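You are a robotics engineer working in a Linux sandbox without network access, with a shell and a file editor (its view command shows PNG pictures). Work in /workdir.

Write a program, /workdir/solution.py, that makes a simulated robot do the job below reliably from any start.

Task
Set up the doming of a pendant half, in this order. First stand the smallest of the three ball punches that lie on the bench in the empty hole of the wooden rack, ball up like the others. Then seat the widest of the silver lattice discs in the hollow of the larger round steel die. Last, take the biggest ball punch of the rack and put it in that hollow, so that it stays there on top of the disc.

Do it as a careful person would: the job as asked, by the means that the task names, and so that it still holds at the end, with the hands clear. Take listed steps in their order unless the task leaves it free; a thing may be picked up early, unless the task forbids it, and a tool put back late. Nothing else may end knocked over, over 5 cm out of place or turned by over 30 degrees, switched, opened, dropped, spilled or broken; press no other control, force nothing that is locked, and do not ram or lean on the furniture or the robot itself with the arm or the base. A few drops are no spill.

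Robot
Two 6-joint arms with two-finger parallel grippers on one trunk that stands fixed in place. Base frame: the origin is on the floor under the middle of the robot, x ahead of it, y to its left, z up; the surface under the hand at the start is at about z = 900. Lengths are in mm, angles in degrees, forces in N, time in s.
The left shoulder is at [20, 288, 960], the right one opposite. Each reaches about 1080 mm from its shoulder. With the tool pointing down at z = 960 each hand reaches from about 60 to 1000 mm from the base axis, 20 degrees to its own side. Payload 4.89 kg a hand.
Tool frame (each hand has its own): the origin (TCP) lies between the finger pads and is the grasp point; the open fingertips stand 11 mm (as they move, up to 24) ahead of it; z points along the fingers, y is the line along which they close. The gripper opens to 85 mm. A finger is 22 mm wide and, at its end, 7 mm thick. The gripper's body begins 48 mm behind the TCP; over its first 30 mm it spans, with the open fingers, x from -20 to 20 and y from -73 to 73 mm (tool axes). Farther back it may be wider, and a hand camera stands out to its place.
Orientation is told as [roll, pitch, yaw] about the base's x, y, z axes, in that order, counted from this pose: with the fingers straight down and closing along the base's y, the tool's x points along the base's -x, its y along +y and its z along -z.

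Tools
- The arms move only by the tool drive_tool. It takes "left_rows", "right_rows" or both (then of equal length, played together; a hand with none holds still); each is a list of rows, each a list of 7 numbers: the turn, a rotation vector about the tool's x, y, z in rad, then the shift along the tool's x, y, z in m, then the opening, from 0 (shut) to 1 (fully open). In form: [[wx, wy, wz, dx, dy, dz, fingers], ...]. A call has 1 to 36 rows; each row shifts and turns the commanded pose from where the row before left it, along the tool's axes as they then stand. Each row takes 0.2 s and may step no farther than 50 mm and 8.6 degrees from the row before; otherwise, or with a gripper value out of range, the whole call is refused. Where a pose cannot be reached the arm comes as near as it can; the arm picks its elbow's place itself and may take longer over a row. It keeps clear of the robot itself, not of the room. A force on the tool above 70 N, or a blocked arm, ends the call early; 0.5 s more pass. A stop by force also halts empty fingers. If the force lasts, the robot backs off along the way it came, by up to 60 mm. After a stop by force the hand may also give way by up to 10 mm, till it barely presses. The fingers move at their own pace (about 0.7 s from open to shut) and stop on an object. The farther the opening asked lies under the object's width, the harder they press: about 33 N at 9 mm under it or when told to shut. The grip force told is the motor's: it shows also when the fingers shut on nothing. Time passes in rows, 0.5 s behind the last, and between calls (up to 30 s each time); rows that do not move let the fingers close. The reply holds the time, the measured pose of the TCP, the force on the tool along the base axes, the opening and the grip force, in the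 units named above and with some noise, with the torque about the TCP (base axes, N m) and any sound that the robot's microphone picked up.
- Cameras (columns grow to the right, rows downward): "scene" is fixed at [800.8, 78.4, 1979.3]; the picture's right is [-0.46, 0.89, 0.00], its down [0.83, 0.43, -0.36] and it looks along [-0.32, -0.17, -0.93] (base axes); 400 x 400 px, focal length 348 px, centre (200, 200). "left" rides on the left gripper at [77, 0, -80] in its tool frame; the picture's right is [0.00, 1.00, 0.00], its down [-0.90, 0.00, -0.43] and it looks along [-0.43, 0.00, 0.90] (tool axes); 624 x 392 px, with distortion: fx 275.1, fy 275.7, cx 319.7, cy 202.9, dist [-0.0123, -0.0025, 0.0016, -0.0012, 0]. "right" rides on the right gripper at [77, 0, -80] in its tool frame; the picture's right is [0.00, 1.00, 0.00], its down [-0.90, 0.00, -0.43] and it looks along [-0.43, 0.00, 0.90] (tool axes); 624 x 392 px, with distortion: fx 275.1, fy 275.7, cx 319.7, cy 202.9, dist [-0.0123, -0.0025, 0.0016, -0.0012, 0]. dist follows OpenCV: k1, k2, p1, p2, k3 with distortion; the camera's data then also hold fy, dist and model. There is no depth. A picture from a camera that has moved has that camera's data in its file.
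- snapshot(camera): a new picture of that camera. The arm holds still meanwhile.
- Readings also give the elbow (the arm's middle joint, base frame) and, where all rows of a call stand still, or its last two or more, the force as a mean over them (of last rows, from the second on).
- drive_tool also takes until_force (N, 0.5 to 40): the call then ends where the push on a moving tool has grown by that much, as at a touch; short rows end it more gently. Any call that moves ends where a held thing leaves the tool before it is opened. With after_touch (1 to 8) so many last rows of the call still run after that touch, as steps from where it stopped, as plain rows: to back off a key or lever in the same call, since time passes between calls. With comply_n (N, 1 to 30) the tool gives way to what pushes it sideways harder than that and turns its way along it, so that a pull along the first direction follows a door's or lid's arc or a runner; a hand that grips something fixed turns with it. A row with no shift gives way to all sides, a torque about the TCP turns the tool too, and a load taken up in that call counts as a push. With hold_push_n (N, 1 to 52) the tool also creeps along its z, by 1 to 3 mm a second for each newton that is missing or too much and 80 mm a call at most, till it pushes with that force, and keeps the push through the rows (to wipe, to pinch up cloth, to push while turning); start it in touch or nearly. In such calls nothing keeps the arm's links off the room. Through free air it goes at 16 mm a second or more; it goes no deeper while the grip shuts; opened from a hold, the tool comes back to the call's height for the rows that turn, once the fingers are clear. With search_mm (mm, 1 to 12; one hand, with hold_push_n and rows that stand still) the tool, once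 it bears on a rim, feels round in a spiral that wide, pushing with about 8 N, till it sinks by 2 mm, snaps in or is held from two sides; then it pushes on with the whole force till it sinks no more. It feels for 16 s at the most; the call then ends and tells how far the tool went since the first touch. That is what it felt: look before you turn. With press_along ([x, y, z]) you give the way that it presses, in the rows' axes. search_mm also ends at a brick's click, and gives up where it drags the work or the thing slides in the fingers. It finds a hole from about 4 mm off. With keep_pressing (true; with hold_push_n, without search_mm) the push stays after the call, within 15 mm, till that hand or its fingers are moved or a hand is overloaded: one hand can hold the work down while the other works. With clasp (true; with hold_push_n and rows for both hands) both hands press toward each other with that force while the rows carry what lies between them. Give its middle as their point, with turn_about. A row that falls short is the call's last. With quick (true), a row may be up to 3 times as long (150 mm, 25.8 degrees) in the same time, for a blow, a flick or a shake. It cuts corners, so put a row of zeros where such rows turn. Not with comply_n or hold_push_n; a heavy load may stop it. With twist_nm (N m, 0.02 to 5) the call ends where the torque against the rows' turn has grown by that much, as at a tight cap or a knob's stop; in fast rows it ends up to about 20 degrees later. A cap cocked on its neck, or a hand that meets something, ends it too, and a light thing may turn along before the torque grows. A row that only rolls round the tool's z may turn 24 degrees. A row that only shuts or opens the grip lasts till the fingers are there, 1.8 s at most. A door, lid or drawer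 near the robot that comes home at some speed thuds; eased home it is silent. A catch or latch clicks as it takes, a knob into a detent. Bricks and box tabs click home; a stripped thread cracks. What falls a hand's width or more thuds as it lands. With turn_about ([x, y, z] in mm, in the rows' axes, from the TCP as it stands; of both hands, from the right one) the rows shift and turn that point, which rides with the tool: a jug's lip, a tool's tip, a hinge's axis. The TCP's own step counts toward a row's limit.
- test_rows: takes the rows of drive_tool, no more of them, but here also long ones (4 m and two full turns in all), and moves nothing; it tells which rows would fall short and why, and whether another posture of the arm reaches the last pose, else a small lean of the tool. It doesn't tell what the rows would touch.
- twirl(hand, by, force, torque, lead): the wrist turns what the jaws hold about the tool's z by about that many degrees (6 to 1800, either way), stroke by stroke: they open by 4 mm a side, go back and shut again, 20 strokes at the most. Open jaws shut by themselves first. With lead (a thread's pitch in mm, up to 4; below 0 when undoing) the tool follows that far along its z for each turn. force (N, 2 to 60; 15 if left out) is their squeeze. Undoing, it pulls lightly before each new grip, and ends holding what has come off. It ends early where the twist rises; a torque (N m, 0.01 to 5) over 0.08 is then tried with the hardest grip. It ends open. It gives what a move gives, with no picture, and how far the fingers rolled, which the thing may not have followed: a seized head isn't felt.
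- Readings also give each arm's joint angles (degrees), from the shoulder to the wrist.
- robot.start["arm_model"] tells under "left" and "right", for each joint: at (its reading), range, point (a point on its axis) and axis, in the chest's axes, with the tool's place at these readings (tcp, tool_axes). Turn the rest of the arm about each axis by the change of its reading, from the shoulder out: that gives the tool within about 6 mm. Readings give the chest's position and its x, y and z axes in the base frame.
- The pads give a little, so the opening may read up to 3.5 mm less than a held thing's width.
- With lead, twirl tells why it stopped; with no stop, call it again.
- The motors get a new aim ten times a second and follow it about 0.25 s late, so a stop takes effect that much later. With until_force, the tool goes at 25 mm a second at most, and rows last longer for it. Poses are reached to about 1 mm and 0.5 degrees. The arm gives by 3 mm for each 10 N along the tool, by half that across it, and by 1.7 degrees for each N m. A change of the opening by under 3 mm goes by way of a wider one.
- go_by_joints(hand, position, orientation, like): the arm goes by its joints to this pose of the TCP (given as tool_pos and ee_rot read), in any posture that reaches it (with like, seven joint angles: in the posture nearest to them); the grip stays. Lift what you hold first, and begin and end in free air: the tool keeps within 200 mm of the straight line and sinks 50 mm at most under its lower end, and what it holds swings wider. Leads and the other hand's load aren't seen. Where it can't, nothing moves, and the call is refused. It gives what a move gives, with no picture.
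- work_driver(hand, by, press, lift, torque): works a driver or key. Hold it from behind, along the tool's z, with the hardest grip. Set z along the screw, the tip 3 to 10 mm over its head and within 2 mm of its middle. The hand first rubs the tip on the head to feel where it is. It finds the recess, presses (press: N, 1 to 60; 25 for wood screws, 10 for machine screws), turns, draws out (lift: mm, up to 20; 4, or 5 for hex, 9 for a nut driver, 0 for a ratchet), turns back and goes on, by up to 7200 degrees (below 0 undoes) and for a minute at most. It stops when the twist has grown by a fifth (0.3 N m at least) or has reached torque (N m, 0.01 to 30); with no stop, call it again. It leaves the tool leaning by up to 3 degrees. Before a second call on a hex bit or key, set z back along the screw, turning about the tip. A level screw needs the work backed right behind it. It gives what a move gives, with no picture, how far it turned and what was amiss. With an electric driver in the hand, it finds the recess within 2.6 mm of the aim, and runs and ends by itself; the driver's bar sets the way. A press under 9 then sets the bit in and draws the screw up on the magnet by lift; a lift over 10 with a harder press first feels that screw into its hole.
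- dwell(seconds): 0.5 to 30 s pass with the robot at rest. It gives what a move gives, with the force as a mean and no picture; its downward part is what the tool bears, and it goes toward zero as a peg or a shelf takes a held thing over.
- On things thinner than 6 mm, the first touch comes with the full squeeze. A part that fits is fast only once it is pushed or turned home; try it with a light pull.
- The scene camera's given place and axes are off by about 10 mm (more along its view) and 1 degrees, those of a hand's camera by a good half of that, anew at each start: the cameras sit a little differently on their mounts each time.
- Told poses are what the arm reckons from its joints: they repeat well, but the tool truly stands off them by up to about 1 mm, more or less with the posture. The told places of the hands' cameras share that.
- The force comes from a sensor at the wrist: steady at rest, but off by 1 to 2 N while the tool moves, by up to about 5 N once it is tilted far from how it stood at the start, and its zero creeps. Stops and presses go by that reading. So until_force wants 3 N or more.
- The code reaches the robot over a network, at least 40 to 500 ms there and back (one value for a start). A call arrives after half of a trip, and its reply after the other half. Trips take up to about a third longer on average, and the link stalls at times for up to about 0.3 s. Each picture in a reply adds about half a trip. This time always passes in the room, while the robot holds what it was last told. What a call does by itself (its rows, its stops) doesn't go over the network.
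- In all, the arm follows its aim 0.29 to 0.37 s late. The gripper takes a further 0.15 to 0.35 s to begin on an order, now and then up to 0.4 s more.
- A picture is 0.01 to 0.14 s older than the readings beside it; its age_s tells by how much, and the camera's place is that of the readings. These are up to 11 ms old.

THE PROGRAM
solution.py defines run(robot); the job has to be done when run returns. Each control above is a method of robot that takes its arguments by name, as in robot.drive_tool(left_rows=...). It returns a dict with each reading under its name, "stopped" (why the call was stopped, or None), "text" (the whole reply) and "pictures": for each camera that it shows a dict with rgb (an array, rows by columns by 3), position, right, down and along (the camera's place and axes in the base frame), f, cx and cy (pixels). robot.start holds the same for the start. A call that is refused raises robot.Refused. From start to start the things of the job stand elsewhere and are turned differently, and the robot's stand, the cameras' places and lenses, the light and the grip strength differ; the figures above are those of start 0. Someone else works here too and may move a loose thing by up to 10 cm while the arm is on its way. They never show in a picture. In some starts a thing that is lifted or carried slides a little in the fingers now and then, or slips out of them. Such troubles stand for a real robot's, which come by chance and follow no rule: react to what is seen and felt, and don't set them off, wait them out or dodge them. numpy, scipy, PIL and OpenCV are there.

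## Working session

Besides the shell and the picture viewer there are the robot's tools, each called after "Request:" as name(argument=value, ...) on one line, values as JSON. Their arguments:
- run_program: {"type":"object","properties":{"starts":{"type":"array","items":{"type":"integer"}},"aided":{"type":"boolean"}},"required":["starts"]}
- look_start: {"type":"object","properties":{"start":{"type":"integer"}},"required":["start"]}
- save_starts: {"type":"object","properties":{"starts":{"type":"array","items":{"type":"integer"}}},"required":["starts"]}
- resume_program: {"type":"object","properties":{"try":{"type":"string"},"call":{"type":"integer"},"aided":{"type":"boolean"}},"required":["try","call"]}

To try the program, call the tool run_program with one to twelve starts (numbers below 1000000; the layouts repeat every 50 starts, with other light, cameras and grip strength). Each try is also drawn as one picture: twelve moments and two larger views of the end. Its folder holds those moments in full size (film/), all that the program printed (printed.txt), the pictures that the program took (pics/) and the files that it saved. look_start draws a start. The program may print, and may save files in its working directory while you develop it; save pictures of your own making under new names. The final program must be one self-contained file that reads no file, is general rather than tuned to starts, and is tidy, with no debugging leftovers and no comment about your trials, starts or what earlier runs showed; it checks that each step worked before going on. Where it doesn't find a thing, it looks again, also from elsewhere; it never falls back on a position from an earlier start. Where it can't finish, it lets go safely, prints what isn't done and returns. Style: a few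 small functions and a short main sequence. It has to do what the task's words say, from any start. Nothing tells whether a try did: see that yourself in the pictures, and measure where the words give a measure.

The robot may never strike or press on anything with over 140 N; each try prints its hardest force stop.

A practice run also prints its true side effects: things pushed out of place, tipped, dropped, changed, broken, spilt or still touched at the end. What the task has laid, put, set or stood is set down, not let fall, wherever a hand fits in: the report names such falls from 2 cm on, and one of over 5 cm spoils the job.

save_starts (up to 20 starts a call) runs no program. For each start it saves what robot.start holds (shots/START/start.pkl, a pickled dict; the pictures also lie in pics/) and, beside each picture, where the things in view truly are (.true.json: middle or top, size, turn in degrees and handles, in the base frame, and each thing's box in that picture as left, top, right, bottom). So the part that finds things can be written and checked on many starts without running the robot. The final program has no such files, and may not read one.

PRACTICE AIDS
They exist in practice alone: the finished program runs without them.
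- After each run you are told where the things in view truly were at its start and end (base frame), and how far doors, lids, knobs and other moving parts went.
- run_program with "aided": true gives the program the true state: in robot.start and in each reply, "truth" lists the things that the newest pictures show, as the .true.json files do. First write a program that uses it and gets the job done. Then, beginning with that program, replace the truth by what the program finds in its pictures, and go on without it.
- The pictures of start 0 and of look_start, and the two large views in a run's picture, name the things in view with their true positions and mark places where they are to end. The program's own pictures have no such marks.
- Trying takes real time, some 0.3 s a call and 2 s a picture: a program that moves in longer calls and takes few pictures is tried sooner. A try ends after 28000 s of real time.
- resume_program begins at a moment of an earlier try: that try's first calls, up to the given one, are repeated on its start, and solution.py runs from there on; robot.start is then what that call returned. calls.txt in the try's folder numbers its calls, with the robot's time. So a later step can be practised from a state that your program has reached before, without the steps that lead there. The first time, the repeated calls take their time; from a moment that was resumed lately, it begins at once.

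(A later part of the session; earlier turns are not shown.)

Request:
run_program(starts=[237,239,240,241,243,245,246,247,248,249])

```text
start 237: the program ran to its end; ended at 360 s after 213 calls; force stops 0; side effects: none; picture: runs/044_start237/film.png
truly, at the start (base frame, mm): small ball punch middle [430.0, 150.0, 910.0], turned -90.0 degrees; second rack hole top [560.0, 318.0, 908.0], turned -90.0 degrees; part-formed pendant half middle [606.0, -273.0, 902.0], turned 116.0 degrees; large doming die hollow top [850.0, -200.0, 943.0], turned -90.0 degrees; medium ball punch middle [560.0, 266.0, 955.0], turned -90.0 degrees; large doming die middle [850.0, -200.0, 937.0], turned -90.0 degrees; smaller ball punch middle [560.0, 370.0, 952.0], turned -90.0 degrees; medium doming die middle [560.0, 70.0, 926.0], turned -90.0 degrees; slim ball punch middle [560.0, 422.0, 951.0], turned -90.0 degrees; punch rack middle [560.0, 370.0, 920.0], turned -90.0 degrees; binding wire spool middle [560.0, -425.0, 925.0], turned -90.0 degrees; chain-nose pliers handle middle [736.0, -145.0, 904.0], turned to 0.0 degrees (shut 0.0, open 28.0); blued steel bar middle [736.0, -91.0, 907.0], turned 89.0 degrees; smallest ball punch middle [560.0, 474.0, 950.0], turned -90.0 degrees; chain-nose pliers middle [764.0, -146.0, 905.0], turned -76.0 degrees; swage block middle [782.0, -71.0, 926.0], turned 173.0 degrees
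truly, at the end (base frame, mm): small ball punch middle [561.0, 318.0, 953.0], turned 179.0 degrees; second rack hole top [560.0, 318.0, 908.0], turned -90.0 degrees; large doming die hollow top [850.0, -200.0, 943.0], turned -90.0 degrees; medium ball punch middle [866.0, -215.0, 978.0], turned -135.0 degrees; large doming die middle [850.0, -200.0, 937.0], turned -90.0 degrees; smaller ball punch middle [560.0, 370.0, 952.0], turned -90.0 degrees; slim ball punch middle [560.0, 422.0, 951.0], turned -90.0 degrees; punch rack middle [560.0, 370.0, 920.0], turned -90.0 degrees; binding wire spool middle [560.0, -425.0, 925.0], turned -90.0 degrees; smallest ball punch middle [560.0, 474.0, 950.0], turned -90.0 degrees; silver ring middle [543.0, -513.0, 906.0], turned -90.0 degrees; silver ring middle [535.0, -537.0, 906.0], turned -90.0 degrees; silver ring middle [567.0, -513.0, 906.0], turned -90.0 degrees; parts dish middle [555.0, -530.0, 909.0], turned -90.0 degrees; hand file middle [630.0, -525.0, 911.0], turned -86.0 degrees; silver ring middle [555.0, -551.0, 906.0], turned -90.0 degrees
truly, parts that move: chain-nose pliers handle turns from 0 (shut) to 28 (open) degrees: 0 at the start, 0 to 0 on the way, 0 at the end; shallow bench drawer slides from 0 (shut) to 340 (open) mm: 0 at the start, 0 to 0 on the way, 0 at the end; kitchen scale tare button slides from 0 (shut) to 2 (open) mm: -0 at the start, -0 to -0 on the way, -0 at the end
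The doming is set up.

start 239: the program ran to its end; ended at 444 s after 213 calls; force stops 0; side effects: none; picture: runs/044_start239/film.png
truly, at the start (base frame, mm): small ball punch middle [380.0, 100.0, 910.0], turned -90.0 degrees; second rack hole top [510.0, 268.0, 908.0], turned -90.0 degrees; part-formed pendant half middle [494.0, -155.0, 902.0], turned -80.0 degrees; large doming die hollow top [800.0, -250.0, 943.0], turned -90.0 degrees; medium ball punch middle [510.0, 216.0, 955.0], turned -90.0 degrees; large doming die middle [800.0, -250.0, 937.0], turned -90.0 degrees; smaller ball punch middle [510.0, 320.0, 952.0], turned -90.0 degrees; slim ball punch middle [510.0, 372.0, 951.0], turned -90.0 degrees; punch rack middle [510.0, 320.0, 920.0], turned -90.0 degrees; smallest ball punch middle [510.0, 424.0, 950.0], turned -90.0 degrees; chain-nose pliers handle middle [686.0, -195.0, 904.0], turned to 0.0 degrees (shut 0.0, open 28.0); blued steel bar middle [686.0, -142.0, 907.0], turned 89.0 degrees; rawhide mallet middle [665.0, 330.0, 914.0], turned -82.0 degrees; chain-nose pliers middle [714.0, -196.0, 905.0], turned -76.0 degrees; swage block middle [732.0, -121.0, 926.0], turned 173.0 degrees; medium doming die middle [510.0, 20.0, 926.0], turned -90.0 degrees
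truly, at the end (base frame, mm): small ball punch middle [510.0, 267.0, 953.0], turned 180.0 degrees; second rack hole top [510.0, 268.0, 908.0], turned -90.0 degrees; large doming die hollow top [800.0, -250.0, 943.0], turned -90.0 degrees; medium ball punch middle [815.0, -266.0, 978.0], turned -135.0 degrees; large doming die middle [800.0, -250.0, 937.0], turned -90.0 degrees; smaller ball punch middle [510.0, 320.0, 952.0], turned -90.0 degrees; slim ball punch middle [510.0, 372.0, 951.0], turned -90.0 degrees; smallest ball punch middle [510.0, 424.0, 950.0], turned -90.0 degrees; punch rack middle [510.0, 320.0, 920.0], turned -90.0 degrees; binding wire spool middle [510.0, -475.0, 925.0], turned -90.0 degrees; silver ring middle [493.0, -563.0, 906.0], turned -90.0 degrees; hand file middle [580.0, -575.0, 911.0], turned -86.0 degrees; rawhide mallet middle [665.0, 330.0, 914.0], turned -82.0 degrees; silver ring middle [517.0, -563.0, 906.0], turned -90.0 degrees; silver ring middle [485.0, -587.0, 906.0], turned -90.0 degrees; parts dish middle [505.0, -580.0, 909.0], turned -90.0 degrees
truly, parts that move: chain-nose pliers handle turns from 0 (shut) to 28 (open) degrees: 0 at the start, 0 to 0 on the way, 0 at the end; kitchen scale tare button slides from 0 (shut) to 2 (open) mm: -0 at the start, -0 to -0 on the way, -0 at the end
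The doming is set up.

start 240: the program ran to its end; ended at 338 s after 213 calls; force stops 0; side effects: none; picture: runs/044_start240/film.png
truly, at the start (base frame, mm): small ball punch middle [480.0, 100.0, 910.0], turned -90.0 degrees; second rack hole top [610.0, 268.0, 908.0], turned -90.0 degrees; part-formed pendant half middle [596.0, -353.0, 902.0], turned 102.0 degrees; large doming die hollow top [900.0, -250.0, 943.0], turned -90.0 degrees; medium ball punch middle [610.0, 216.0, 955.0], turned -90.0 degrees; large doming die middle [900.0, -250.0, 937.0], turned -90.0 degrees; binding wire spool middle [610.0, -475.0, 925.0], turned -90.0 degrees; smaller ball punch middle [610.0, 320.0, 952.0], turned -90.0 degrees; slim ball punch middle [610.0, 372.0, 951.0], turned -90.0 degrees; hand file middle [680.0, -575.0, 911.0], turned -86.0 degrees; chain-nose pliers handle middle [786.0, -195.0, 904.0], turned to 0.0 degrees (shut 0.0, open 28.0); punch rack middle [610.0, 320.0, 920.0], turned -90.0 degrees; silver ring middle [593.0, -563.0, 906.0], turned -90.0 degrees; silver ring middle [617.0, -563.0, 906.0], turned -90.0 degrees; blued steel bar middle [786.0, -142.0, 907.0], turned 89.0 degrees; smallest ball punch middle [610.0, 424.0, 950.0], turned -90.0 degrees
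truly, at the end (base frame, mm): small ball punch middle [610.0, 268.0, 953.0], turned -179.0 degrees; second rack hole top [610.0, 268.0, 908.0], turned -90.0 degrees; part-formed pendant half middle [899.0, -252.0, 949.0], turned 102.0 degrees; large doming die hollow top [900.0, -250.0, 943.0], turned -90.0 degrees; medium ball punch middle [915.0, -267.0, 978.0], turned -134.0 degrees; large doming die middle [900.0, -250.0, 937.0], turned -90.0 degrees; smaller ball punch middle [610.0, 320.0, 952.0], turned -90.0 degrees; slim ball punch middle [610.0, 372.0, 951.0], turned -90.0 degrees; smallest ball punch middle [610.0, 424.0, 950.0], turned -90.0 degrees; punch rack middle [610.0, 320.0, 920.0], turned -90.0 degrees; binding wire spool middle [610.0, -475.0, 925.0], turned -90.0 degrees; silver ring middle [593.0, -563.0, 906.0], turned -90.0 degrees; silver ring middle [585.0, -587.0, 906.0], turned -90.0 degrees; silver ring middle [617.0, -563.0, 906.0], turned -90.0 degrees; parts dish middle [605.0, -580.0, 909.0], turned -90.0 degrees; hand file middle [680.0, -575.0, 911.0], turned -86.0 degrees
truly, parts that move: chain-nose pliers handle turns from 0 (shut) to 28 (open) degrees: 0 at the start, 0 to 0 on the way, 0 at the end; kitchen scale tare button slides from 0 (shut) to 2 (open) mm: -0 at the start, -0 to -0 on the way, -0 at the end; shallow bench drawer slides from 0 (shut) to 340 (open) mm: 0 at the start, 0 to 0 on the way, 0 at the end
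The doming is set up.

start 241: the program ran to its end; ended at 358 s after 219 calls; force stops 0; side effects: none; picture: runs/044_start241/film.png
truly, at the start (base frame, mm): small ball punch middle [480.0, 100.0, 910.0], turned -90.0 degrees; second rack hole top [610.0, 268.0, 908.0], turned -90.0 degrees; part-formed pendant half middle [720.0, -149.0, 902.0], turned -115.0 degrees; large doming die hollow top [900.0, -250.0, 943.0], turned -90.0 degrees; medium ball punch middle [610.0, 216.0, 955.0], turned -90.0 degrees; large doming die middle [900.0, -250.0, 937.0], turned -90.0 degrees; medium doming die middle [610.0, 20.0, 926.0], turned -90.0 degrees; smaller ball punch middle [610.0, 320.0, 952.0], turned -90.0 degrees; punch rack middle [610.0, 320.0, 920.0], turned -90.0 degrees; slim ball punch middle [610.0, 372.0, 951.0], turned -90.0 degrees; smallest ball punch middle [610.0, 424.0, 950.0], turned -90.0 degrees; rawhide mallet middle [765.0, 330.0, 914.0], turned -82.0 degrees
truly, at the end (base frame, mm): small ball punch middle [611.0, 267.0, 953.0], turned 173.0 degrees; second rack hole top [610.0, 268.0, 908.0], turned -90.0 degrees; large doming die hollow top [900.0, -250.0, 943.0], turned -90.0 degrees; medium ball punch middle [916.0, -267.0, 979.0], turned -134.0 degrees; large doming die middle [900.0, -250.0, 937.0], turned -90.0 degrees; smaller ball punch middle [610.0, 320.0, 952.0], turned -90.0 degrees; slim ball punch middle [610.0, 372.0, 951.0], turned -90.0 degrees; smallest ball punch middle [610.0, 424.0, 950.0], turned -90.0 degrees; punch rack middle [610.0, 320.0, 920.0], turned -90.0 degrees; binding wire spool middle [610.0, -475.0, 925.0], turned -90.0 degrees; silver ring middle [593.0, -563.0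, 906.0], turned -90.0 degrees; silver ring middle [585.0, -587.0, 906.0], turned -90.0 degrees; silver ring middle [617.0, -563.0, 906.0], turned -90.0 degrees; parts dish middle [605.0, -580.0, 909.0], turned -90.0 degrees; hand file middle [680.0, -575.0, 911.0], turned -86.0 degrees; silver ring middle [605.0, -601.0, 906.0], turned -90.0 degrees
truly, parts that move: chain-nose pliers handle turns from 0 (shut) to 28 (open) degrees: 0 at the start, 0 to 0 on the way, 0 at the end; kitchen scale tare button slides from 0 (shut) to 2 (open) mm: -0 at the start, -0 to -0 on the way, -0 at the end
The doming is set up.

start 243: the program ran to its end; ended at 384 s after 232 calls; force stops 0; side effects: none; picture: runs/044_start243/film.png
truly, at the start (base frame, mm): small ball punch middle [430.0, 150.0, 910.0], turned -90.0 degrees; second rack hole top [560.0, 318.0, 908.0], turned -90.0 degrees; part-formed pendant half middle [681.0, -216.0, 902.0], turned 50.0 degrees; large doming die hollow top [850.0, -200.0, 943.0], turned -90.0 degrees; medium ball punch middle [560.0, 266.0, 955.0], turned -90.0 degrees; large doming die middle [850.0, -200.0, 937.0], turned -90.0 degrees; smaller ball punch middle [560.0, 370.0, 952.0], turned -90.0 degrees; slim ball punch middle [560.0, 422.0, 951.0], turned -90.0 degrees; punch rack middle [560.0, 370.0, 920.0], turned -90.0 degrees; medium doming die middle [560.0, 70.0, 926.0], turned -90.0 degrees; smallest ball punch middle [560.0, 474.0, 950.0], turned -90.0 degrees; binding wire spool middle [560.0, -425.0, 925.0], turned -90.0 degrees; rawhide mallet middle [715.0, 380.0, 914.0], turned -82.0 degrees; chain-nose pliers handle middle [736.0, -145.0, 904.0], turned to 0.0 degrees (shut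 0.0, open 28.0); blued steel bar middle [736.0, -92.0, 907.0], turned 89.0 degrees; chain-nose pliers middle [764.0, -146.0, 905.0], turned -76.0 degrees
truly, at the end (base frame, mm): small ball punch middle [560.0, 318.0, 953.0], turned 169.0 degrees; second rack hole top [560.0, 318.0, 908.0], turned -90.0 degrees; large doming die hollow top [850.0, -200.0, 943.0], turned -90.0 degrees; medium ball punch middle [866.0, -217.0, 979.0], turned -139.0 degrees; large doming die middle [850.0, -200.0, 937.0], turned -90.0 degrees; smaller ball punch middle [560.0, 370.0, 952.0], turned -90.0 degrees; slim ball punch middle [560.0, 422.0, 951.0], turned -90.0 degrees; punch rack middle [560.0, 370.0, 920.0], turned -90.0 degrees; binding wire spool middle [560.0, -425.0, 925.0], turned -90.0 degrees; smallest ball punch middle [560.0, 474.0, 950.0], turned -90.0 degrees; silver ring middle [543.0, -513.0, 906.0], turned -90.0 degrees; silver ring middle [535.0, -537.0, 906.0], turned -90.0 degrees; silver ring middle [567.0, -513.0, 906.0], turned -90.0 degrees; parts dish middle [555.0, -530.0, 909.0], turned -90.0 degrees; hand file middle [630.0, -525.0, 911.0], turned -86.0 degrees; silver ring middle [555.0, -551.0, 906.0], turned -90.0 degrees
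truly, parts that move: chain-nose pliers handle turns from 0 (shut) to 28 (open) degrees: 0 at the start, 0 to 0 on the way, 0 at the end; kitchen scale tare button slides from 0 (shut) to 2 (open) mm: -0 at the start, -0 to -0 on the way, -0 at the end; spark button slides from 0 (shut) to 5 (open) mm: -0 at the start, -0 to -0 on the way, -0 at the end; gas knob turns from 0 (shut) to 90 (open) degrees: 0 at the start, 0 to 0 on the way, 0 at the end
The doming is set up.

start 245: the program ran to its end; ended at 431 s after 258 calls; force stops 0; side effects: none; picture: runs/044_start245/film.png
truly, at the start (base frame, mm): small ball punch middle [480.0, 150.0, 910.0], turned -90.0 degrees; second rack hole top [610.0, 318.0, 908.0], turned -90.0 degrees; part-formed pendant half middle [671.0, -239.0, 902.0], turned -11.0 degrees; large doming die hollow top [900.0, -200.0, 943.0], turned -90.0 degrees; medium ball punch middle [610.0, 266.0, 955.0], turned -90.0 degrees; large doming die middle [900.0, -200.0, 937.0], turned -90.0 degrees; binding wire spool middle [610.0, -425.0, 925.0], turned -90.0 degrees; smaller ball punch middle [610.0, 370.0, 952.0], turned -90.0 degrees; hand file middle [680.0, -525.0, 911.0], turned -86.0 degrees; silver ring middle [593.0, -513.0, 906.0], turned -90.0 degrees; silver ring middle [617.0, -513.0, 906.0], turned -90.0 degrees; slim ball punch middle [610.0, 422.0, 951.0], turned -90.0 degrees; silver ring middle [585.0, -537.0, 906.0], turned -90.0 degrees; parts dish middle [605.0, -530.0, 909.0], turned -90.0 degrees; chain-nose pliers handle middle [786.0, -145.0, 904.0], turned to 0.0 degrees (shut 0.0, open 28.0); punch rack middle [610.0, 370.0, 920.0], turned -90.0 degrees
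truly, at the end (base frame, mm): small ball punch middle [611.0, 319.0, 953.0], turned -165.0 degrees; second rack hole top [610.0, 318.0, 908.0], turned -90.0 degrees; part-formed pendant half middle [900.0, -202.0, 949.0], turned -12.0 degrees; large doming die hollow top [900.0, -200.0, 943.0], turned -90.0 degrees; medium ball punch middle [915.0, -217.0, 978.0], turned -138.0 degrees; large doming die middle [900.0, -200.0, 937.0], turned -90.0 degrees; smaller ball punch middle [610.0, 370.0, 952.0], turned -90.0 degrees; slim ball punch middle [610.0, 422.0, 951.0], turned -90.0 degrees; punch rack middle [610.0, 370.0, 920.0], turned -90.0 degrees; binding wire spool middle [610.0, -425.0, 925.0], turned -90.0 degrees; smallest ball punch middle [610.0, 474.0, 950.0], turned -90.0 degrees; silver ring middle [593.0, -513.0, 906.0], turned -90.0 degrees; silver ring middle [585.0, -537.0, 906.0], turned -90.0 degrees; silver ring middle [617.0, -513.0, 906.0], turned -90.0 degrees; parts dish middle [605.0, -530.0, 909.0], turned -90.0 degrees; silver ring middle [605.0, -551.0, 906.0], turned -90.0 degrees
truly, parts that move: chain-nose pliers handle turns from 0 (shut) to 28 (open) degrees: 0 at the start, 0 to 0 on the way, 0 at the end; kitchen scale tare button slides from 0 (shut) to 2 (open) mm: -0 at the start, -0 to -0 on the way, -0 at the end
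Setback: the grip closed on 36 mm, not 40 mm
Setback: the hollow shows no disc
The doming is set up.

start 246: the program ran to its end; ended at 556 s after 293 calls; force stops 0; side effects: none; picture: runs/044_start246/film.png
truly, at the start (base frame, mm): small ball punch middle [430.0, 100.0, 910.0], turned -90.0 degrees; second rack hole top [560.0, 268.0, 908.0], turned -90.0 degrees; part-formed pendant half middle [536.0, -360.0, 902.0], turned -66.0 degrees; large doming die hollow top [850.0, -250.0, 943.0], turned -90.0 degrees; medium ball punch middle [560.0, 216.0, 955.0], turned -90.0 degrees; large doming die middle [850.0, -250.0, 937.0], turned -90.0 degrees; binding wire spool middle [560.0, -475.0, 925.0], turned -90.0 degrees; chain-nose pliers handle middle [736.0, -195.0, 904.0], turned to 0.0 degrees (shut 0.0, open 28.0); smaller ball punch middle [560.0, 320.0, 952.0], turned -90.0 degrees; medium doming die middle [560.0, 20.0, 926.0], turned -90.0 degrees; blued steel bar middle [736.0, -142.0, 907.0], turned 89.0 degrees; chain-nose pliers middle [764.0, -196.0, 905.0], turned -76.0 degrees; finished pendant half middle [782.0, -319.0, 904.0], turned -80.0 degrees; swage block middle [782.0, -121.0, 926.0], turned 173.0 degrees; slim ball punch middle [560.0, 372.0, 951.0], turned -90.0 degrees; punch rack middle [560.0, 320.0, 920.0], turned -90.0 degrees
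truly, at the end (base frame, mm): small ball punch middle [561.0, 269.0, 953.0], turned -165.0 degrees; second rack hole top [560.0, 268.0, 908.0], turned -90.0 degrees; part-formed pendant half middle [849.0, -253.0, 949.0], turned -25.0 degrees; large doming die hollow top [850.0, -250.0, 943.0], turned -90.0 degrees; medium ball punch middle [866.0, -266.0, 978.0], turned -137.0 degrees; large doming die middle [850.0, -250.0, 937.0], turned -90.0 degrees; smaller ball punch middle [560.0, 320.0, 952.0], turned -90.0 degrees; slim ball punch middle [560.0, 372.0, 951.0], turned -90.0 degrees; smallest ball punch middle [560.0, 424.0, 950.0], turned -90.0 degrees; punch rack middle [560.0, 320.0, 920.0], turned -90.0 degrees; binding wire spool middle [560.0, -475.0, 925.0], turned -90.0 degrees; silver ring middle [543.0, -563.0, 906.0], turned -90.0 degrees; silver ring middle [567.0, -563.0, 906.0], turned -90.0 degrees; hand file middle [630.0, -575.0, 911.0], turned -86.0 degrees; silver ring middle [535.0, -587.0, 906.0], turned -90.0 degrees; parts dish middle [555.0, -580.0, 909.0], turned -90.0 degrees
truly, parts that move: chain-nose pliers handle turns from 0 (shut) to 28 (open) degrees: 0 at the start, 0 to 0 on the way, 0 at the end; kitchen scale tare button slides from 0 (shut) to 2 (open) mm: -0 at the start, -0 to -0 on the way, -0 at the end
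Setback: the lattice disc slipped out of the fingers
Setback: the hollow shows no disc
Setback: the grip closed on 37 mm, not 40 mm
Setback: the hollow shows no disc
The doming is set up.

start 247: the program ran to its end; ended at 373 s after 216 calls; force stops 0; side effects: none; picture: runs/044_start247/film.png
truly, at the start (base frame, mm): small ball punch middle [430.0, 100.0, 910.0], turned -90.0 degrees; second rack hole top [560.0, 268.0, 908.0], turned -90.0 degrees; part-formed pendant half middle [617.0, -99.0, 902.0], turned 71.0 degrees; large doming die hollow top [850.0, -250.0, 943.0], turned -90.0 degrees; medium ball punch middle [560.0, 216.0, 955.0], turned -90.0 degrees; large doming die middle [850.0, -250.0, 937.0], turned -90.0 degrees; smaller ball punch middle [560.0, 320.0, 952.0], turned -90.0 degrees; slim ball punch middle [560.0, 372.0, 951.0], turned -90.0 degrees; punch rack middle [560.0, 320.0, 920.0], turned -90.0 degrees; medium doming die middle [560.0, 20.0, 926.0], turned -90.0 degrees; smallest ball punch middle [560.0, 424.0, 950.0], turned -90.0 degrees; rawhide mallet middle [715.0, 330.0, 914.0], turned -82.0 degrees
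truly, at the end (base frame, mm): small ball punch middle [560.0, 269.0, 953.0], turned 175.0 degrees; second rack hole top [560.0, 268.0, 908.0], turned -90.0 degrees; large doming die hollow top [850.0, -250.0, 943.0], turned -90.0 degrees; medium ball punch middle [866.0, -268.0, 979.0], turned -127.0 degrees; large doming die middle [850.0, -250.0, 937.0], turned -90.0 degrees; smaller ball punch middle [560.0, 320.0, 952.0], turned -90.0 degrees; slim ball punch middle [560.0, 372.0, 951.0], turned -90.0 degrees; punch rack middle [560.0, 320.0, 920.0], turned -90.0 degrees; binding wire spool middle [560.0, -475.0, 925.0], turned -90.0 degrees; silver ring middle [543.0, -563.0, 906.0], turned -90.0 degrees; silver ring middle [567.0, -563.0, 906.0], turned -90.0 degrees; silver ring middle [535.0, -587.0, 906.0], turned -90.0 degrees; hand file middle [630.0, -575.0, 911.0], turned -86.0 degrees; parts dish middle [555.0, -580.0, 909.0], turned -90.0 degrees; silver ring middle [575.0, -587.0, 906.0], turned -90.0 degrees; rawhide mallet middle [715.0, 330.0, 914.0], turned -82.0 degrees
truly, parts that move: kitchen scale tare button slides from 0 (shut) to 2 (open) mm: -0 at the start, -0 to -0 on the way, -0 at the end; chain-nose pliers handle turns from 0 (shut) to 28 (open) degrees: 0 at the start, 0 to 0 on the way, 0 at the end
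The doming is set up.

start 248: the program ran to its end; ended at 410 s after 223 calls; force stops 0; side effects: none; picture: runs/044_start248/film.png
truly, at the start (base frame, mm): small ball punch middle [430.0, 50.0, 910.0], turned -90.0 degrees; second rack hole top [560.0, 218.0, 908.0], turned -90.0 degrees; part-formed pendant half middle [628.0, -372.0, 902.0], turned 124.0 degrees; large doming die hollow top [850.0, -300.0, 943.0], turned -90.0 degrees; medium ball punch middle [560.0, 166.0, 955.0], turned -90.0 degrees; large doming die middle [850.0, -300.0, 937.0], turned -90.0 degrees; medium doming die middle [560.0, -30.0, 926.0], turned -90.0 degrees; binding wire spool middle [560.0, -525.0, 925.0], turned -90.0 degrees; chain-nose pliers handle middle [736.0, -245.0, 904.0], turned to 0.0 degrees (shut 0.0, open 28.0); blued steel bar middle [736.0, -192.0, 907.0], turned 89.0 degrees; chain-nose pliers middle [764.0, -246.0, 905.0], turned -76.0 degrees; swage block middle [782.0, -171.0, 926.0], turned 173.0 degrees; smaller ball punch middle [560.0, 270.0, 952.0], turned -90.0 degrees; finished pendant half middle [782.0, -369.0, 904.0], turned -80.0 degrees; hand file middle [630.0, -625.0, 911.0], turned -86.0 degrees; slim ball punch middle [560.0, 322.0, 951.0], turned -90.0 degrees
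truly, at the end (base frame, mm): small ball punch middle [560.0, 218.0, 953.0], turned -180.0 degrees; second rack hole top [560.0, 218.0, 908.0], turned -90.0 degrees; large doming die hollow top [850.0, -300.0, 943.0], turned -90.0 degrees; medium ball punch middle [864.0, -316.0, 978.0], turned -136.0 degrees; large doming die middle [850.0, -300.0, 937.0], turned -90.0 degrees; slim ball punch middle [560.0, 322.0, 951.0], turned -90.0 degrees; smaller ball punch middle [560.0, 270.0, 952.0], turned -90.0 degrees; smallest ball punch middle [560.0, 374.0, 950.0], turned -90.0 degrees; punch rack middle [560.0, 270.0, 920.0], turned -90.0 degrees; binding wire spool middle [560.0, -525.0, 925.0], turned -90.0 degrees; medium doming die middle [560.0, -30.0, 926.0], turned -90.0 degrees; silver ring middle [543.0, -613.0, 906.0], turned -90.0 degrees; rawhide mallet middle [715.0, 280.0, 914.0], turned -82.0 degrees; hand file middle [630.0, -625.0, 911.0], turned -86.0 degrees; silver ring middle [567.0, -613.0, 906.0], turned -90.0 degrees; silver ring middle [535.0, -637.0, 906.0], turned -90.0 degrees
truly, parts that move: chain-nose pliers handle turns from 0 (shut) to 28 (open) degrees: 0 at the start, 0 to 0 on the way, 0 at the end; kitchen scale tare button slides from 0 (shut) to 2 (open) mm: -0 at the start, -0 to -0 on the way, -0 at the end
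The doming is set up.

start 249: the program ran to its end; ended at 381 s after 235 calls; force stops 0; side effects: none; picture: runs/044_start249/film.png
truly, at the start (base frame, mm): small ball punch middle [480.0, 150.0, 910.0], turned -90.0 degrees; second rack hole top [610.0, 318.0, 908.0], turned -90.0 degrees; part-formed pendant half middle [701.0, -84.0, 902.0], turned 3.0 degrees; large doming die hollow top [684.0, -263.0, 943.0], turned 63.0 degrees; medium ball punch middle [610.0, 266.0, 955.0], turned -90.0 degrees; large doming die middle [684.0, -263.0, 937.0], turned 63.0 degrees; smaller ball punch middle [610.0, 370.0, 952.0], turned -90.0 degrees; slim ball punch middle [610.0, 422.0, 951.0], turned -90.0 degrees; punch rack middle [610.0, 370.0, 920.0], turned -90.0 degrees; medium doming die middle [610.0, 70.0, 926.0], turned -90.0 degrees; binding wire spool middle [610.0, -425.0, 925.0], turned -90.0 degrees
truly, at the end (base frame, mm): small ball punch middle [611.0, 318.0, 953.0], turned -167.0 degrees; second rack hole top [610.0, 318.0, 908.0], turned -90.0 degrees; part-formed pendant half middle [685.0, -263.0, 949.0], turned -17.0 degrees; large doming die hollow top [684.0, -263.0, 943.0], turned 63.0 degrees; medium ball punch middle [702.0, -281.0, 980.0], turned -137.0 degrees; large doming die middle [684.0, -263.0, 937.0], turned 63.0 degrees; smaller ball punch middle [610.0, 370.0, 952.0], turned -90.0 degrees; slim ball punch middle [610.0, 422.0, 951.0], turned -90.0 degrees; punch rack middle [610.0, 370.0, 920.0], turned -90.0 degrees; binding wire spool middle [610.0, -425.0, 925.0], turned -90.0 degrees; smallest ball punch middle [610.0, 474.0, 950.0], turned -90.0 degrees; silver ring middle [593.0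, -513.0, 906.0], turned -90.0 degrees; silver ring middle [585.0, -537.0, 906.0], turned -90.0 degrees; silver ring middle [617.0, -513.0, 906.0], turned -90.0 degrees; parts dish middle [605.0, -530.0, 909.0], turned -90.0 degrees; silver ring middle [605.0, -551.0, 906.0], turned -90.0 degrees
truly, parts that move: kitchen scale tare button slides from 0 (shut) to 2 (open) mm: -0 at the start, -0 to -0 on the way, -0 at the end; chain-nose pliers handle turns from 0 (shut) to 28 (open) degrees: 0 at the start, 0 to 0 on the way, 0 at the end
The doming is set up.
```

```bash
cd /workdir; ls; ls runs | tail -15; cmp solution.py dev/final_v1.py && echo same; for d in runs/044_start*; do echo $d; ls $d/pics | grep -c png; ls $d/pics | grep png | tail -6; done
```

```text
build.sh
dev
parts
parts_dbg
parts_v018
parts_v037
pics
runs
shots
solution.py
start0
t1.py
t10.py
t11.py
t12.py
t13.py
t14.py
t15.py
t16.py
t2.py
t3.py
t4.py
t5.py
t6.py
t7.py
t8.py
t9.py
tr.py
043_start130
043_start131
043_start132
043_start133
043_start136
044_start237
044_start239
044_start240
044_start241
044_start243
044_start245
044_start246
044_start247
044_start248
044_start249
same
runs/044_start237
55
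217_right.png
223_right.png
231_right.png
234_right.png
245_right.png
248_right.png
runs/044_start239
55
221_right.png
226_right.png
234_right.png
237_right.png
249_right.png
252_right.png
runs/044_start240
55
216_right.png
222_right.png
230_right.png
233_right.png
244_right.png
247_right.png
runs/044_start241
57
222_right.png
228_right.png
235_right.png
239_right.png
250_right.png
253_right.png
runs/044_start243
61
237_right.png
243_right.png
250_right.png
254_right.png
265_right.png
268_right.png
runs/044_start245
66
265_right.png
270_right.png
278_right.png
281_right.png
292_right.png
295_right.png
runs/044_start246
71
305_right.png
311_right.png
318_right.png
322_right.png
333_right.png
336_right.png
runs/044_start247
56
220_right.png
226_right.png
234_right.png
237_right.png
248_right.png
251_right.png
runs/044_start248
58
227_right.png
233_right.png
241_right.png
244_right.png
255_right.png
258_right.png
runs/044_start249
59
240_right.png
246_right.png
254_right.png
257_right.png
268_right.png
271_right.png
```

```bash
cd /workdir; sed -n 1,420p solution.py
```

```text
"""Sets up the doming of a pendant half, working from the two hand cameras.

Lengths are in mm and angles in degrees. A hand's orientation is a yaw and a tilt: with a
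positive tilt the fingers point toward the yaw's heading and the camera hangs below them.
"""
from collections import namedtuple
from contextlib import suppress
from functools import partial

import cv2
import numpy as np
from scipy.ndimage import map_coordinates
from scipy.optimize import least_squares, minimize
from scipy.spatial.transform import Rotation

UP = np.array([0.0, 0.0, 1.0])
TCP = np.zeros(3)
CAMERA = np.array([77.0, 0.0, -80.0])
GAZE = np.array([-0.156, 0.0, 0.988])  # a line of sight that passes clear of the fingers
STRAIGHT_DOWN = -9  # the tilt that makes this line vertical
GAZE_ASIDE = np.array([-0.143, 0.39, 0.91])  # one that also passes the big ball when it is held
FINGER_HALF_WIDTH = 11.0
FINGER_ROW = 230  # picture row where the fingers begin
LAMP_CORNER, LAMP_BERTH = np.array([725.0, -540.0]), 140.0  # a lamp hangs beyond and to the right of this

SMALL_BALL, SMALL_SHAFT = 12.5, 7.2  # radii
BIG_BALL, BIG_SHAFT = 16.0, 7.8
GREY = 0.9  # only this much of a polished ball looks grey; its rim mirrors the wood
SHAFT_LENGTH = 78.0  # from the ball's centre to the tail
RACK_LENGTH, RACK_WIDTH, RACK_HEIGHT = 270.0, 60.0, 40.0
HOLE_RADIUS, HOLE_DEPTH, HOLE_PITCH = 7.2, 32.0, 52.0
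RACKED_BALL_HEIGHT = RACK_HEIGHT - HOLE_DEPTH + SHAFT_LENGTH
DISC_RADIUS, DISC_HEIGHT = 21.0, 4.3
DISC_WIDTH = 40.5  # as the fingers measure it
DIE_RADIUS, DIE_HEIGHT = 55.5, 74.0
HOLLOW_RADIUS = 31.7
SMALL_DIE_HEIGHT, SMALL_HOLLOW_RADIUS, PERCH_RADIUS = 52.0, 25.0, 29.0
SEAT_DEPTH, BALL_DEPTH = 23.0, 9.0  # under the die's top: the seated disc's rim, the centre of the ball on it


class Trouble(Exception):
    """A step went wrong and has to be begun again."""


class OutOfReach(Trouble):
    """The hand cannot get to a place: the arm does not reach it, or something is in the way."""


# ---------------------------------------------------------------- geometry

def unit(vector):
    return vector / np.linalg.norm(vector)


def heading(yaw):
    return np.array([np.cos(np.radians(yaw)), np.sin(np.radians(yaw)), 0.0])


def bearing(vector):
    return np.degrees(np.arctan2(vector[1], vector[0]))


def apart(a, b):
    """Level distance between two points."""
    return np.hypot(a[0] - b[0], a[1] - b[1])


def tool_axes(yaw, tilt, roll=0.0):
    turn = Rotation.from_euler("xyz", [roll, -tilt, yaw], degrees=True)
    return turn.as_matrix() @ np.diag([-1.0, 1.0, -1.0])


def fingertips(opening):
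    """Middle of the fingers' ends in the tool frame; they advance as they shut."""
    return (np.sqrt(57.15**2 - (opening / 2 - 5.5) ** 2) - 32.5) * UP


def level_grid(centre, half, pitch):
    steps = np.arange(-half, half + pitch / 2, pitch)
    return centre + np.dstack([*np.meshgrid(steps, steps, indexing="ij"), np.zeros((len(steps),) * 2)])


def shaft_direction(yaw, rise):
    return np.sqrt(1 - (rise / SHAFT_LENGTH) ** 2) * heading(yaw) + rise / SHAFT_LENGTH * UP


# An outline is a pair of arrays: points on a thing's edge as seen from eye, and outward normals.

def circle_outline(radius, centre, yaw=0, eye=None, axis=UP):
    angles = np.linspace(0, 2 * np.pi, 48, endpoint=False)
    normals = np.c_[np.cos(angles), np.sin(angles)] @ np.linalg.svd(axis[None])[2][1:]
    return centre + radius * normals, normals


def ball_outline(radius, centre, yaw, eye):
    return circle_outline(GREY * radius, centre, axis=eye - centre)


def punch_outline(ball_radius, shaft_radius, ball, yaw, eye, rise=None):
    """A punch with its shaft toward yaw: lying on the bench, or with its tail this far over the ball."""
    along = shaft_direction(yaw, shaft_radius - ball_radius if rise is None else rise)
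    tail = ball + SHAFT_LENGTH * along
    sight = unit(tail - eye)
    side = unit(np.cross(along, sight))
    back = unit(np.cross(side, eye - ball))
    back *= -np.sign(back @ along)
    lip = np.cross(along, side)
    lip *= -np.sign((lip @ sight) * (along @ sight))
    arc, end = np.radians(np.linspace(-130, 130, 32)), np.radians(np.linspace(-50, 50, 10))
    round_ball = np.outer(np.cos(arc), back) + np.outer(np.sin(arc), side)
    round_tail = np.outer(np.cos(end), lip) + np.outer(np.sin(end), side)
    shaft, flank = np.linspace(ball + 1.3 * ball_radius * along, tail - 3 * along, 18), 0.93 * shaft_radius
    points = [ball + GREY * ball_radius * round_ball, shaft + flank * side, shaft - flank * side, tail + flank * round_tail]
    return np.vstack(points), np.vstack([round_ball, [side] * 18, [-side] * 18, [along] * 10])


def rack_outline(centre, yaw, eye):
    along, across = heading(yaw), heading(yaw + 90)
    points, normals = [], []
    for out, reach, run, length in ((across, RACK_WIDTH, along, RACK_LENGTH), (along, RACK_LENGTH, across, RACK_WIDTH)):
        line = np.outer(np.arange(5, length, 5) - length / 2, run)
        for normal in (out, -out):
            points.append(centre + line + normal * reach / 2)
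            normals.append([normal] * len(line))
    return np.vstack(points), np.vstack(normals)


Sighting = namedtuple("Sighting", "place yaw quality")
LIKELY, SURE = 0.55, 0.85  # qualities of a sighting

# height: of the outline over the bench; layer: what rises by about `contrast` across it, going outward.
Shape = namedtuple("Shape", "name outline height layer contrast yaws sure", defaults=[[0], SURE])
ANY_YAW = range(0, 360, 8)
SMALL_PUNCH = Shape("small punch", partial(punch_outline, SMALL_BALL, SMALL_SHAFT), SMALL_BALL, "warm", 0.3, ANY_YAW)
BIG_PUNCH = Shape("big punch", partial(punch_outline, BIG_BALL, BIG_SHAFT), BIG_BALL, "warm", 0.27, ANY_YAW)
RACK = Shape("rack", rack_outline, RACK_HEIGHT, "untan", 0.08, range(0, 180, 3), sure=0.72)
HOLE = Shape("empty hole", partial(circle_outline, HOLE_RADIUS), RACK_HEIGHT, "light", 0.9)
SMALL_IN_RACK = Shape("small ball", partial(ball_outline, SMALL_BALL), RACKED_BALL_HEIGHT, "warm", 0.25)
BIG_IN_RACK = Shape("big ball", partial(ball_outline, BIG_BALL), RACKED_BALL_HEIGHT, "warm", 0.25)
DISC = Shape("lattice disc", partial(circle_outline, DISC_RADIUS), DISC_HEIGHT, "warm", 0.2)
DIE = Shape("large die", partial(circle_outline, HOLLOW_RADIUS), DIE_HEIGHT, "light", 0.7)
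SMALL_DIE = Shape("small die", partial(circle_outline, SMALL_HOLLOW_RADIUS), SMALL_DIE_HEIGHT, "light", 0.7)
SEATED_DISC = Shape("seated disc", partial(circle_outline, DISC_RADIUS), DIE_HEIGHT - SEAT_DEPTH, "gloom", 0.4)

# What a hand holds: its shape, a point of it in the tool frame, that point's height and the hand's
# tilt when it lies on the bench, its width in the grip, and how far it may hang under the TCP.
Load = namedtuple("Load", "shape point height tilt width hang")


# ---------------------------------------------------------------- vision

class Camera:
    """A hand camera at the moment of a picture, corrected by how it sits on its mount."""

    def __init__(self, picture, mount):
        axes = Rotation.from_matrix(np.c_[picture["right"], picture["down"], picture["along"]])
        self.eye = np.asarray(picture["position"], float) + axes.apply(mount[3:6])
        self.axes = (axes * Rotation.from_rotvec(np.radians(mount[:3]))).as_matrix()
        self.focus = np.array([picture["f"], picture.get("fy", picture["f"])])
        self.centre = np.array([picture["cx"], picture["cy"]]) - 0.5
        self.lens = picture.get("dist", np.zeros(5))

    def distort(self, flat):
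        k1, k2, p1, p2, k3 = self.lens
        x, y = flat[..., 0], flat[..., 1]
        r = np.minimum(x * x + y * y, 4)
        gain = 1 + r * (k1 + r * (k2 + r * k3))
        return np.stack([x * gain + 2 * p1 * x * y + p2 * (r + 2 * x * x),
                         y * gain + 2 * p2 * x * y + p1 * (r + 2 * y * y)], -1)

    def pixels(self, points):
        seen = (points - self.eye) @ self.axes
        return self.distort(seen[..., :2] / np.maximum(seen[..., 2:], 1)) * self.focus + self.centre

    def on_level(self, pixels, z):
        """The points at height z that these pixels show."""
        flat = seen = (pixels - self.centre) / self.focus
        for _ in range(3):
            flat = flat + seen - self.distort(flat)
        rays = np.concatenate([flat, np.ones_like(flat[..., :1])], -1) @ self.axes.T
        return self.eye + rays * (z - self.eye[2]) / rays[..., 2:]


class View(Camera):
    """A picture as layers of log colour ratios, which shadows and exposure hardly change."""

    def __init__(self, picture, mount, bench):
        super().__init__(picture, mount)
        self.bench = bench
        rgb = cv2.GaussianBlur(picture["rgb"].astype(np.float32), (0, 0), 0.7) + 8
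        red, green, blue = np.log(rgb).transpose(2, 0, 1)
        light, redness = np.log(rgb.sum(2)), red - green
        smooth = cv2.GaussianBlur(np.dstack([redness, green - blue]), (0, 0), 1.3)
        rows, columns = np.indices(light.shape)
        fingers = (rows > FINGER_ROW) & (abs(columns - self.centre[0]) < 150 + 1.2 * (rows - FINGER_ROW))
        free = np.pad(~fingers[1:-1, 1:-1], 1)
        bare = (smooth[..., 0] > 0.25) & (smooth[..., 1] < 0.8 * smooth[..., 0])
        filled = cv2.morphologyEx(light, cv2.MORPH_CLOSE, cv2.getStructuringElement(cv2.MORPH_ELLIPSE, (11, 11)))
        self.layers = {
            "light": light,
            "warm": red - blue,  # low on metal, high on wood
            "untan": 0.3 * redness - green + blue,  # low on the rack's wood
            "bars": green - cv2.GaussianBlur(green, (0, 0), 2.5),  # the fine pattern of a lattice
            "gloom": -filled,  # low on a lattice, its gaps included
            "free": free.astype(np.float32),
            "bench": (bare & free).astype(np.float32),
        }

    def sample(self, layer, points):
        pixels = self.pixels(points)
        return map_coordinates(self.layers[layer], [pixels[..., 1], pixels[..., 0]], order=1, mode="nearest")

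    def edges(self, layer, outline, gap):
        """How much the layer rises across the outline at each of its points."""
        points, normals = outline
        inner, outer = self.sample(layer, np.array([points - gap * normals, points + gap * normals]))
        return outer - inner

    def fit(self, layer, outline, guess, gaps=(3.5, 1.2)):
        """The numbers near guess for which outline(numbers) lies best on the picture's edges."""
        for gap in gaps:
            simplex = guess + np.vstack([np.zeros(len(guess)), gap * np.eye(len(guess))])
            guess = minimize(lambda numbers: -self.edges(layer, outline(numbers), gap).mean(), guess, method="Nelder-Mead",
                             options={"initial_simplex": simplex, "xatol": 0.05, "fatol": 1}).x
        return guess

    def refine(self, shape, place, yaw=0.0):
        """Fit a shape near a known place; the quality is 1 where its whole outline shows."""
        def outline(pose):
            return shape.outline(np.r_[pose[:2], self.bench + shape.height], pose[2] if len(pose) > 2 else yaw, self.eye)

        pose = self.fit(shape.layer, outline, np.r_[place[:2], [yaw] if len(shape.yaws) > 1 else []])
        gap = 0.8 + 1.2 * np.linalg.norm(self.eye - place) / self.focus[0]
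        quality = np.clip(self.edges(shape.layer, outline(pose), gap) / shape.contrast, -1, 1).mean()
        return Sighting(np.r_[pose[:2], self.bench + shape.height], pose[2] if len(pose) > 2 else yaw, quality)

    def search(self, shape, pitch=2.0):
        """All sightings of a shape in this picture, the clearest first."""
        z = self.bench + shape.height
        grid = level_grid(self.on_level(self.centre, z), 1.2 * (self.eye[2] - z), pitch)
        free = self.sample("free", grid) > 0.99
        image = self.sample(shape.layer, grid)
        scores = []
        for yaw in shape.yaws:
            points, normals = shape.outline(TCP, yaw, 1e4 * UP)
            half = int(abs(points).max() / pitch) + 4
            kernel = np.zeros((2 * half + 1,) * 2, np.float32)
            for gap in (-3, -1.5, 1.5, 3):
                cells = np.rint((points + gap * normals)[:, :2] / pitch).astype(int) + half
                np.add.at(kernel, tuple(cells.T), np.sign(gap) / 2 / len(points))
            scores.append(cv2.filter2D(image, -1, kernel) * free)
        best, which = np.max(scores, 0), np.argmax(scores, 0)
        peaks = np.argwhere((best == cv2.dilate(best, np.ones((21, 21)))) & (best > shape.contrast / 3))
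        peaks = sorted(map(tuple, peaks), key=lambda cell: -best[cell])[:12]
        found = [self.refine(shape, grid[cell], shape.yaws[which[cell]]) for cell in peaks]
        return sorted((seen for seen in found if seen.quality >= LIKELY), key=lambda seen: -seen.quality)


def lattice_sag(above, aslant, centre):
    """How far a lattice disc's middle lies under its rim, by parallax; 0 if the views cannot tell."""
    patch = level_grid(centre, DISC_RADIUS, 0.7).reshape(-1, 3)
    patch = patch[np.linalg.norm(patch - centre, axis=1) < DISC_RADIUS - 1]
    outward = np.sum((patch - centre) ** 2, axis=1, keepdims=True) / DISC_RADIUS**2
    pattern, pixels = above.sample("bars", patch), above.pixels(patch)
    fits = []
    for middle in np.arange(-1, 10, 0.5):
        for rim in np.arange(-1, 8, 0.5):
            surface = above.on_level(pixels, above.bench + middle + (rim - middle) * outward)
            fits.append((np.corrcoef(pattern, aslant.sample("bars", surface))[0, 1], rim - middle))
    likeness, sag = max(fits)
    return sag if likeness > 0.5 and np.linalg.norm(above.eye - aslant.eye) > 60 else 0.0


def clearance(view, points, ignore=None):
    """How far each point lies from anything that is not bare bench, leaving out a disc at `ignore`."""
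    pitch = 2.0
    grid = level_grid(np.r_[points.reshape(-1, 3).mean(0)[:2], view.bench], 400, pitch)
    taken = view.sample("bench", grid) < 0.5
    if ignore is not None:
        taken &= np.linalg.norm(grid - ignore, axis=2) > DISC_RADIUS + 5
    taken = cv2.morphologyEx(taken.astype(np.uint8), cv2.MORPH_OPEN, np.ones((3, 3)))
    room = pitch * cv2.distanceTransform(1 - taken, cv2.DIST_L2, 5)
    return map_coordinates(room, np.moveaxis((points - grid[0, 0])[..., :2] / pitch, -1, 0), order=1)


def wood_grain(view, grid):
    """The bench's grain as seen from above, and where it shows."""
    bare = cv2.erode((view.sample("bench", grid) > 0.99).astype(np.float32), np.ones((7, 7)))
    light = view.sample("light", grid) * bare
    fine, coarse = (cv2.GaussianBlur(light, (0, 0), blur) / (cv2.GaussianBlur(bare, (0, 0), blur) + 1e-3) for blur in (1, 4))
    return np.clip(fine - coarse, -0.08, 0.08) * bare, bare


def grain_matches(first, second, grid, reach, half=20):
    """Pairs of bench points at which two grain images show the same patch of wood."""
    pairs = []
    for i in range(half + reach, len(grid) - half - reach, half):
        for j in range(half + reach, len(grid) - half - reach, half):
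            patch = np.s_[i - half:i + half + 1, j - half:j + half + 1]
            if min(first[1][patch].mean(), second[1][patch].mean()) < 0.9:
                continue
            around = second[0][i - half - reach:i + half + reach + 1, j - half - reach:j + half + reach + 1]
            score = cv2.matchTemplate(around, first[0][patch], cv2.TM_CCOEFF_NORMED)
            a, b = np.unravel_index(score.argmax(), score.shape)
            if score[a, b] < 0.5 or min(a, b) < 1 or max(a, b) >= 2 * reach:
                continue
            q = score[a - 1:a + 2, b - 1:b + 2].astype(float)
            skew = (q[2, 2] + q[0, 0] - q[0, 2] - q[2, 0]) / 4
            bend = -np.array([[q[2, 1] + q[0, 1] - 2 * q[1, 1], skew], [skew, q[1, 2] + q[1, 0] - 2 * q[1, 1]]])
            if np.linalg.eigvalsh(bend)[0] > 0.004:
                shift = np.array([a, b]) - reach + np.linalg.solve(bend, [q[2, 1] - q[0, 1], q[1, 2] - q[1, 0]]) / 2
                pairs.append([grid[i, j], grid[i, j] + [*shift, 0]])
    return np.reshape(pairs, (-1, 2, 3))


def solve_mount(pictures, centre):
    """The camera's mount error and the bench's height that make the grain agree in all pictures."""
    prior = np.r_[np.zeros(6), centre[2]]

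    def misfit(guess, matches):
        cameras = [Camera(picture, guess) for picture in pictures]
        gaps = [cameras[i].on_level(a, guess[6]) - cameras[j].on_level(b, guess[6]) for i, j, a, b in matches]
        return np.r_[np.vstack(gaps)[:, :2].ravel(), (guess - prior) * [0.3, 0.3, 0.3, 0.03, 0.03, 0.03, 0.01]]

    guess = prior
    for reach in (16, 4, 3):
        views = [View(picture, guess, guess[6]) for picture in pictures]
        grid = level_grid(np.r_[centre[:2], guess[6]], 200, 1.0)
        grains = [wood_grain(view, grid) for view in views]
        matches = []
        for i, j in zip(*np.triu_indices(len(views), 1)):
            pairs = grain_matches(grains[i], grains[j], grid, reach)
            matches.append((i, j, views[i].pixels(pairs[:, 0]), views[j].pixels(pairs[:, 1])))
        for loss in ("soft_l1", "cauchy"):
            guess = least_squares(misfit, guess, loss=loss, f_scale=0.5, args=(matches,)).x
    agreeing = np.count_nonzero(abs(misfit(guess, matches)) < 0.5)
    return guess[:6], guess[6], agreeing


# ---------------------------------------------------------------- a hand

class Hand:
    """One arm with its gripper and camera."""

    def __init__(self, robot, side, last_seen):
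        self.robot, self.side, self.last_seen = robot, side, last_seen
        self.outward = 1 if side == "left" else -1
        self.model = {key: np.array(value) for key, value in robot.start["arm_model"][side].items()}
        self.mount, self.bench = np.zeros(6), 900.0
        self.opening, self.load = 85.0, None
        self.read(robot.start)

    def read(self, reply):
        self.pos = np.array(reply[f"{self.side}_tool_pos"], float)
        self.joints = np.array(reply[f"{self.side}_joint angles"], float)
        self.width, self.squeeze = reply[f"{self.side}_width"], reply[f"{self.side}_grip_force"]
        roll, pitch, yaw = reply[f"{self.side}_ee_rot"]
        wound = self.outward * (self.joints[6] - self.joints[0])
        self.yaw, self.tilt = yaw + 360 * round((wound - yaw) / 360), -pitch
        self.axes = tool_axes(yaw, -pitch, roll)

    def at(self, point):
        """Where a point of the tool frame is."""
        return self.pos + self.axes @ point

    def in_tool(self, place):
        """A place between the shut fingers as a point of the tool frame."""
        return (place - self.pos) @ self.axes * [1, 0, 1]

    def skeleton(self, angles):
        """The places of the joints, with the TCP last, and the tool's axes at these joint angles."""
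        points, axes = np.vstack([self.model["point"], self.model["tcp"]]), self.model["tool_axes"].T
        turns = Rotation.from_rotvec(self.model["axis"] * np.radians(angles - self.model["at"])[:, None]).as_matrix()
        for joint in reversed(range(len(turns))):
            points[joint:] = points[joint] + (points[joint:] - points[joint]) @ turns[joint].T
            axes = turns[joint] @ axes
        return points + self.robot.start["chest position"], axes

    def reaches(self, goal, yaw, tilt, point=TCP):
        """Whether the joints allow this pose, with the arm clear of the bench's edge and of the lamp."""
        axes = tool_axes(yaw, tilt)

        def misfit(angles):
            points, turned = self.skeleton(angles)
            return np.r_[points[-1] + axes @ point - goal, 200 * (turned - axes).ravel(), angles[2]]

        low, high = self.model["range"].T + [[3], [-3]]
        low[0], low[2], high[2], low[3] = -22, -2, 2, 15
        seed = np.clip(np.r_[self.model["at"][:6], self.outward * yaw], low + 1, high - 1)
        solved = least_squares(misfit, seed, bounds=(low, high), max_nfev=40)
        from_lamp = np.maximum((LAMP_CORNER - self.skeleton(solved.x)[0][:, :2]) * [1, -1], 0)
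        return (solved.cost < 1 and abs(self.outward * (solved.x[6] - solved.x[0]) - yaw) < 120
                and np.hypot(*from_lamp.T).min() > LAMP_BERTH)

    def first_reachable(self, goal, poses, point=TCP):
        """The first (yaw, tilt) in which the hand can bring this point to the goal."""
        for yaw, tilt in poses:
            if self.reaches(goal, yaw, tilt, point):
                return yaw, tilt
        raise OutOfReach(f"the {self.side} hand cannot reach {np.round(goal)}")

    def drive(self, rows, **options):
        """Run the rows; tell whether a touch that was asked for ended them."""
        for first in range(0, len(rows), 36):
            reply = self.robot.drive_tool(**{f"{self.side}_rows": rows[first:first + 36]}, **options)
            self.read(reply)
            if self.load and (self.squeeze < 1 or self.width < self.load.width - 4):
                name, self.load = self.load.shape.name, None
                self.last_seen[name] = self.pos
                raise Trouble(f"the {name} slipped out of the fingers")
            if reply["stopped"] and not options:
                raise Trouble(reply["stopped"])
            if reply["stopped"]:
                return True
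        return False

    def move(self, goal, yaw=None, tilt=None, point=TCP, step=40, turn=6, via=(), **options):
        """Bring a point of the tool frame to the goal in straight lines, in rows of this step and turn."""
        poses = [np.r_[self.at(point), self.yaw, self.tilt]]
        for place in (*via, goal):
```

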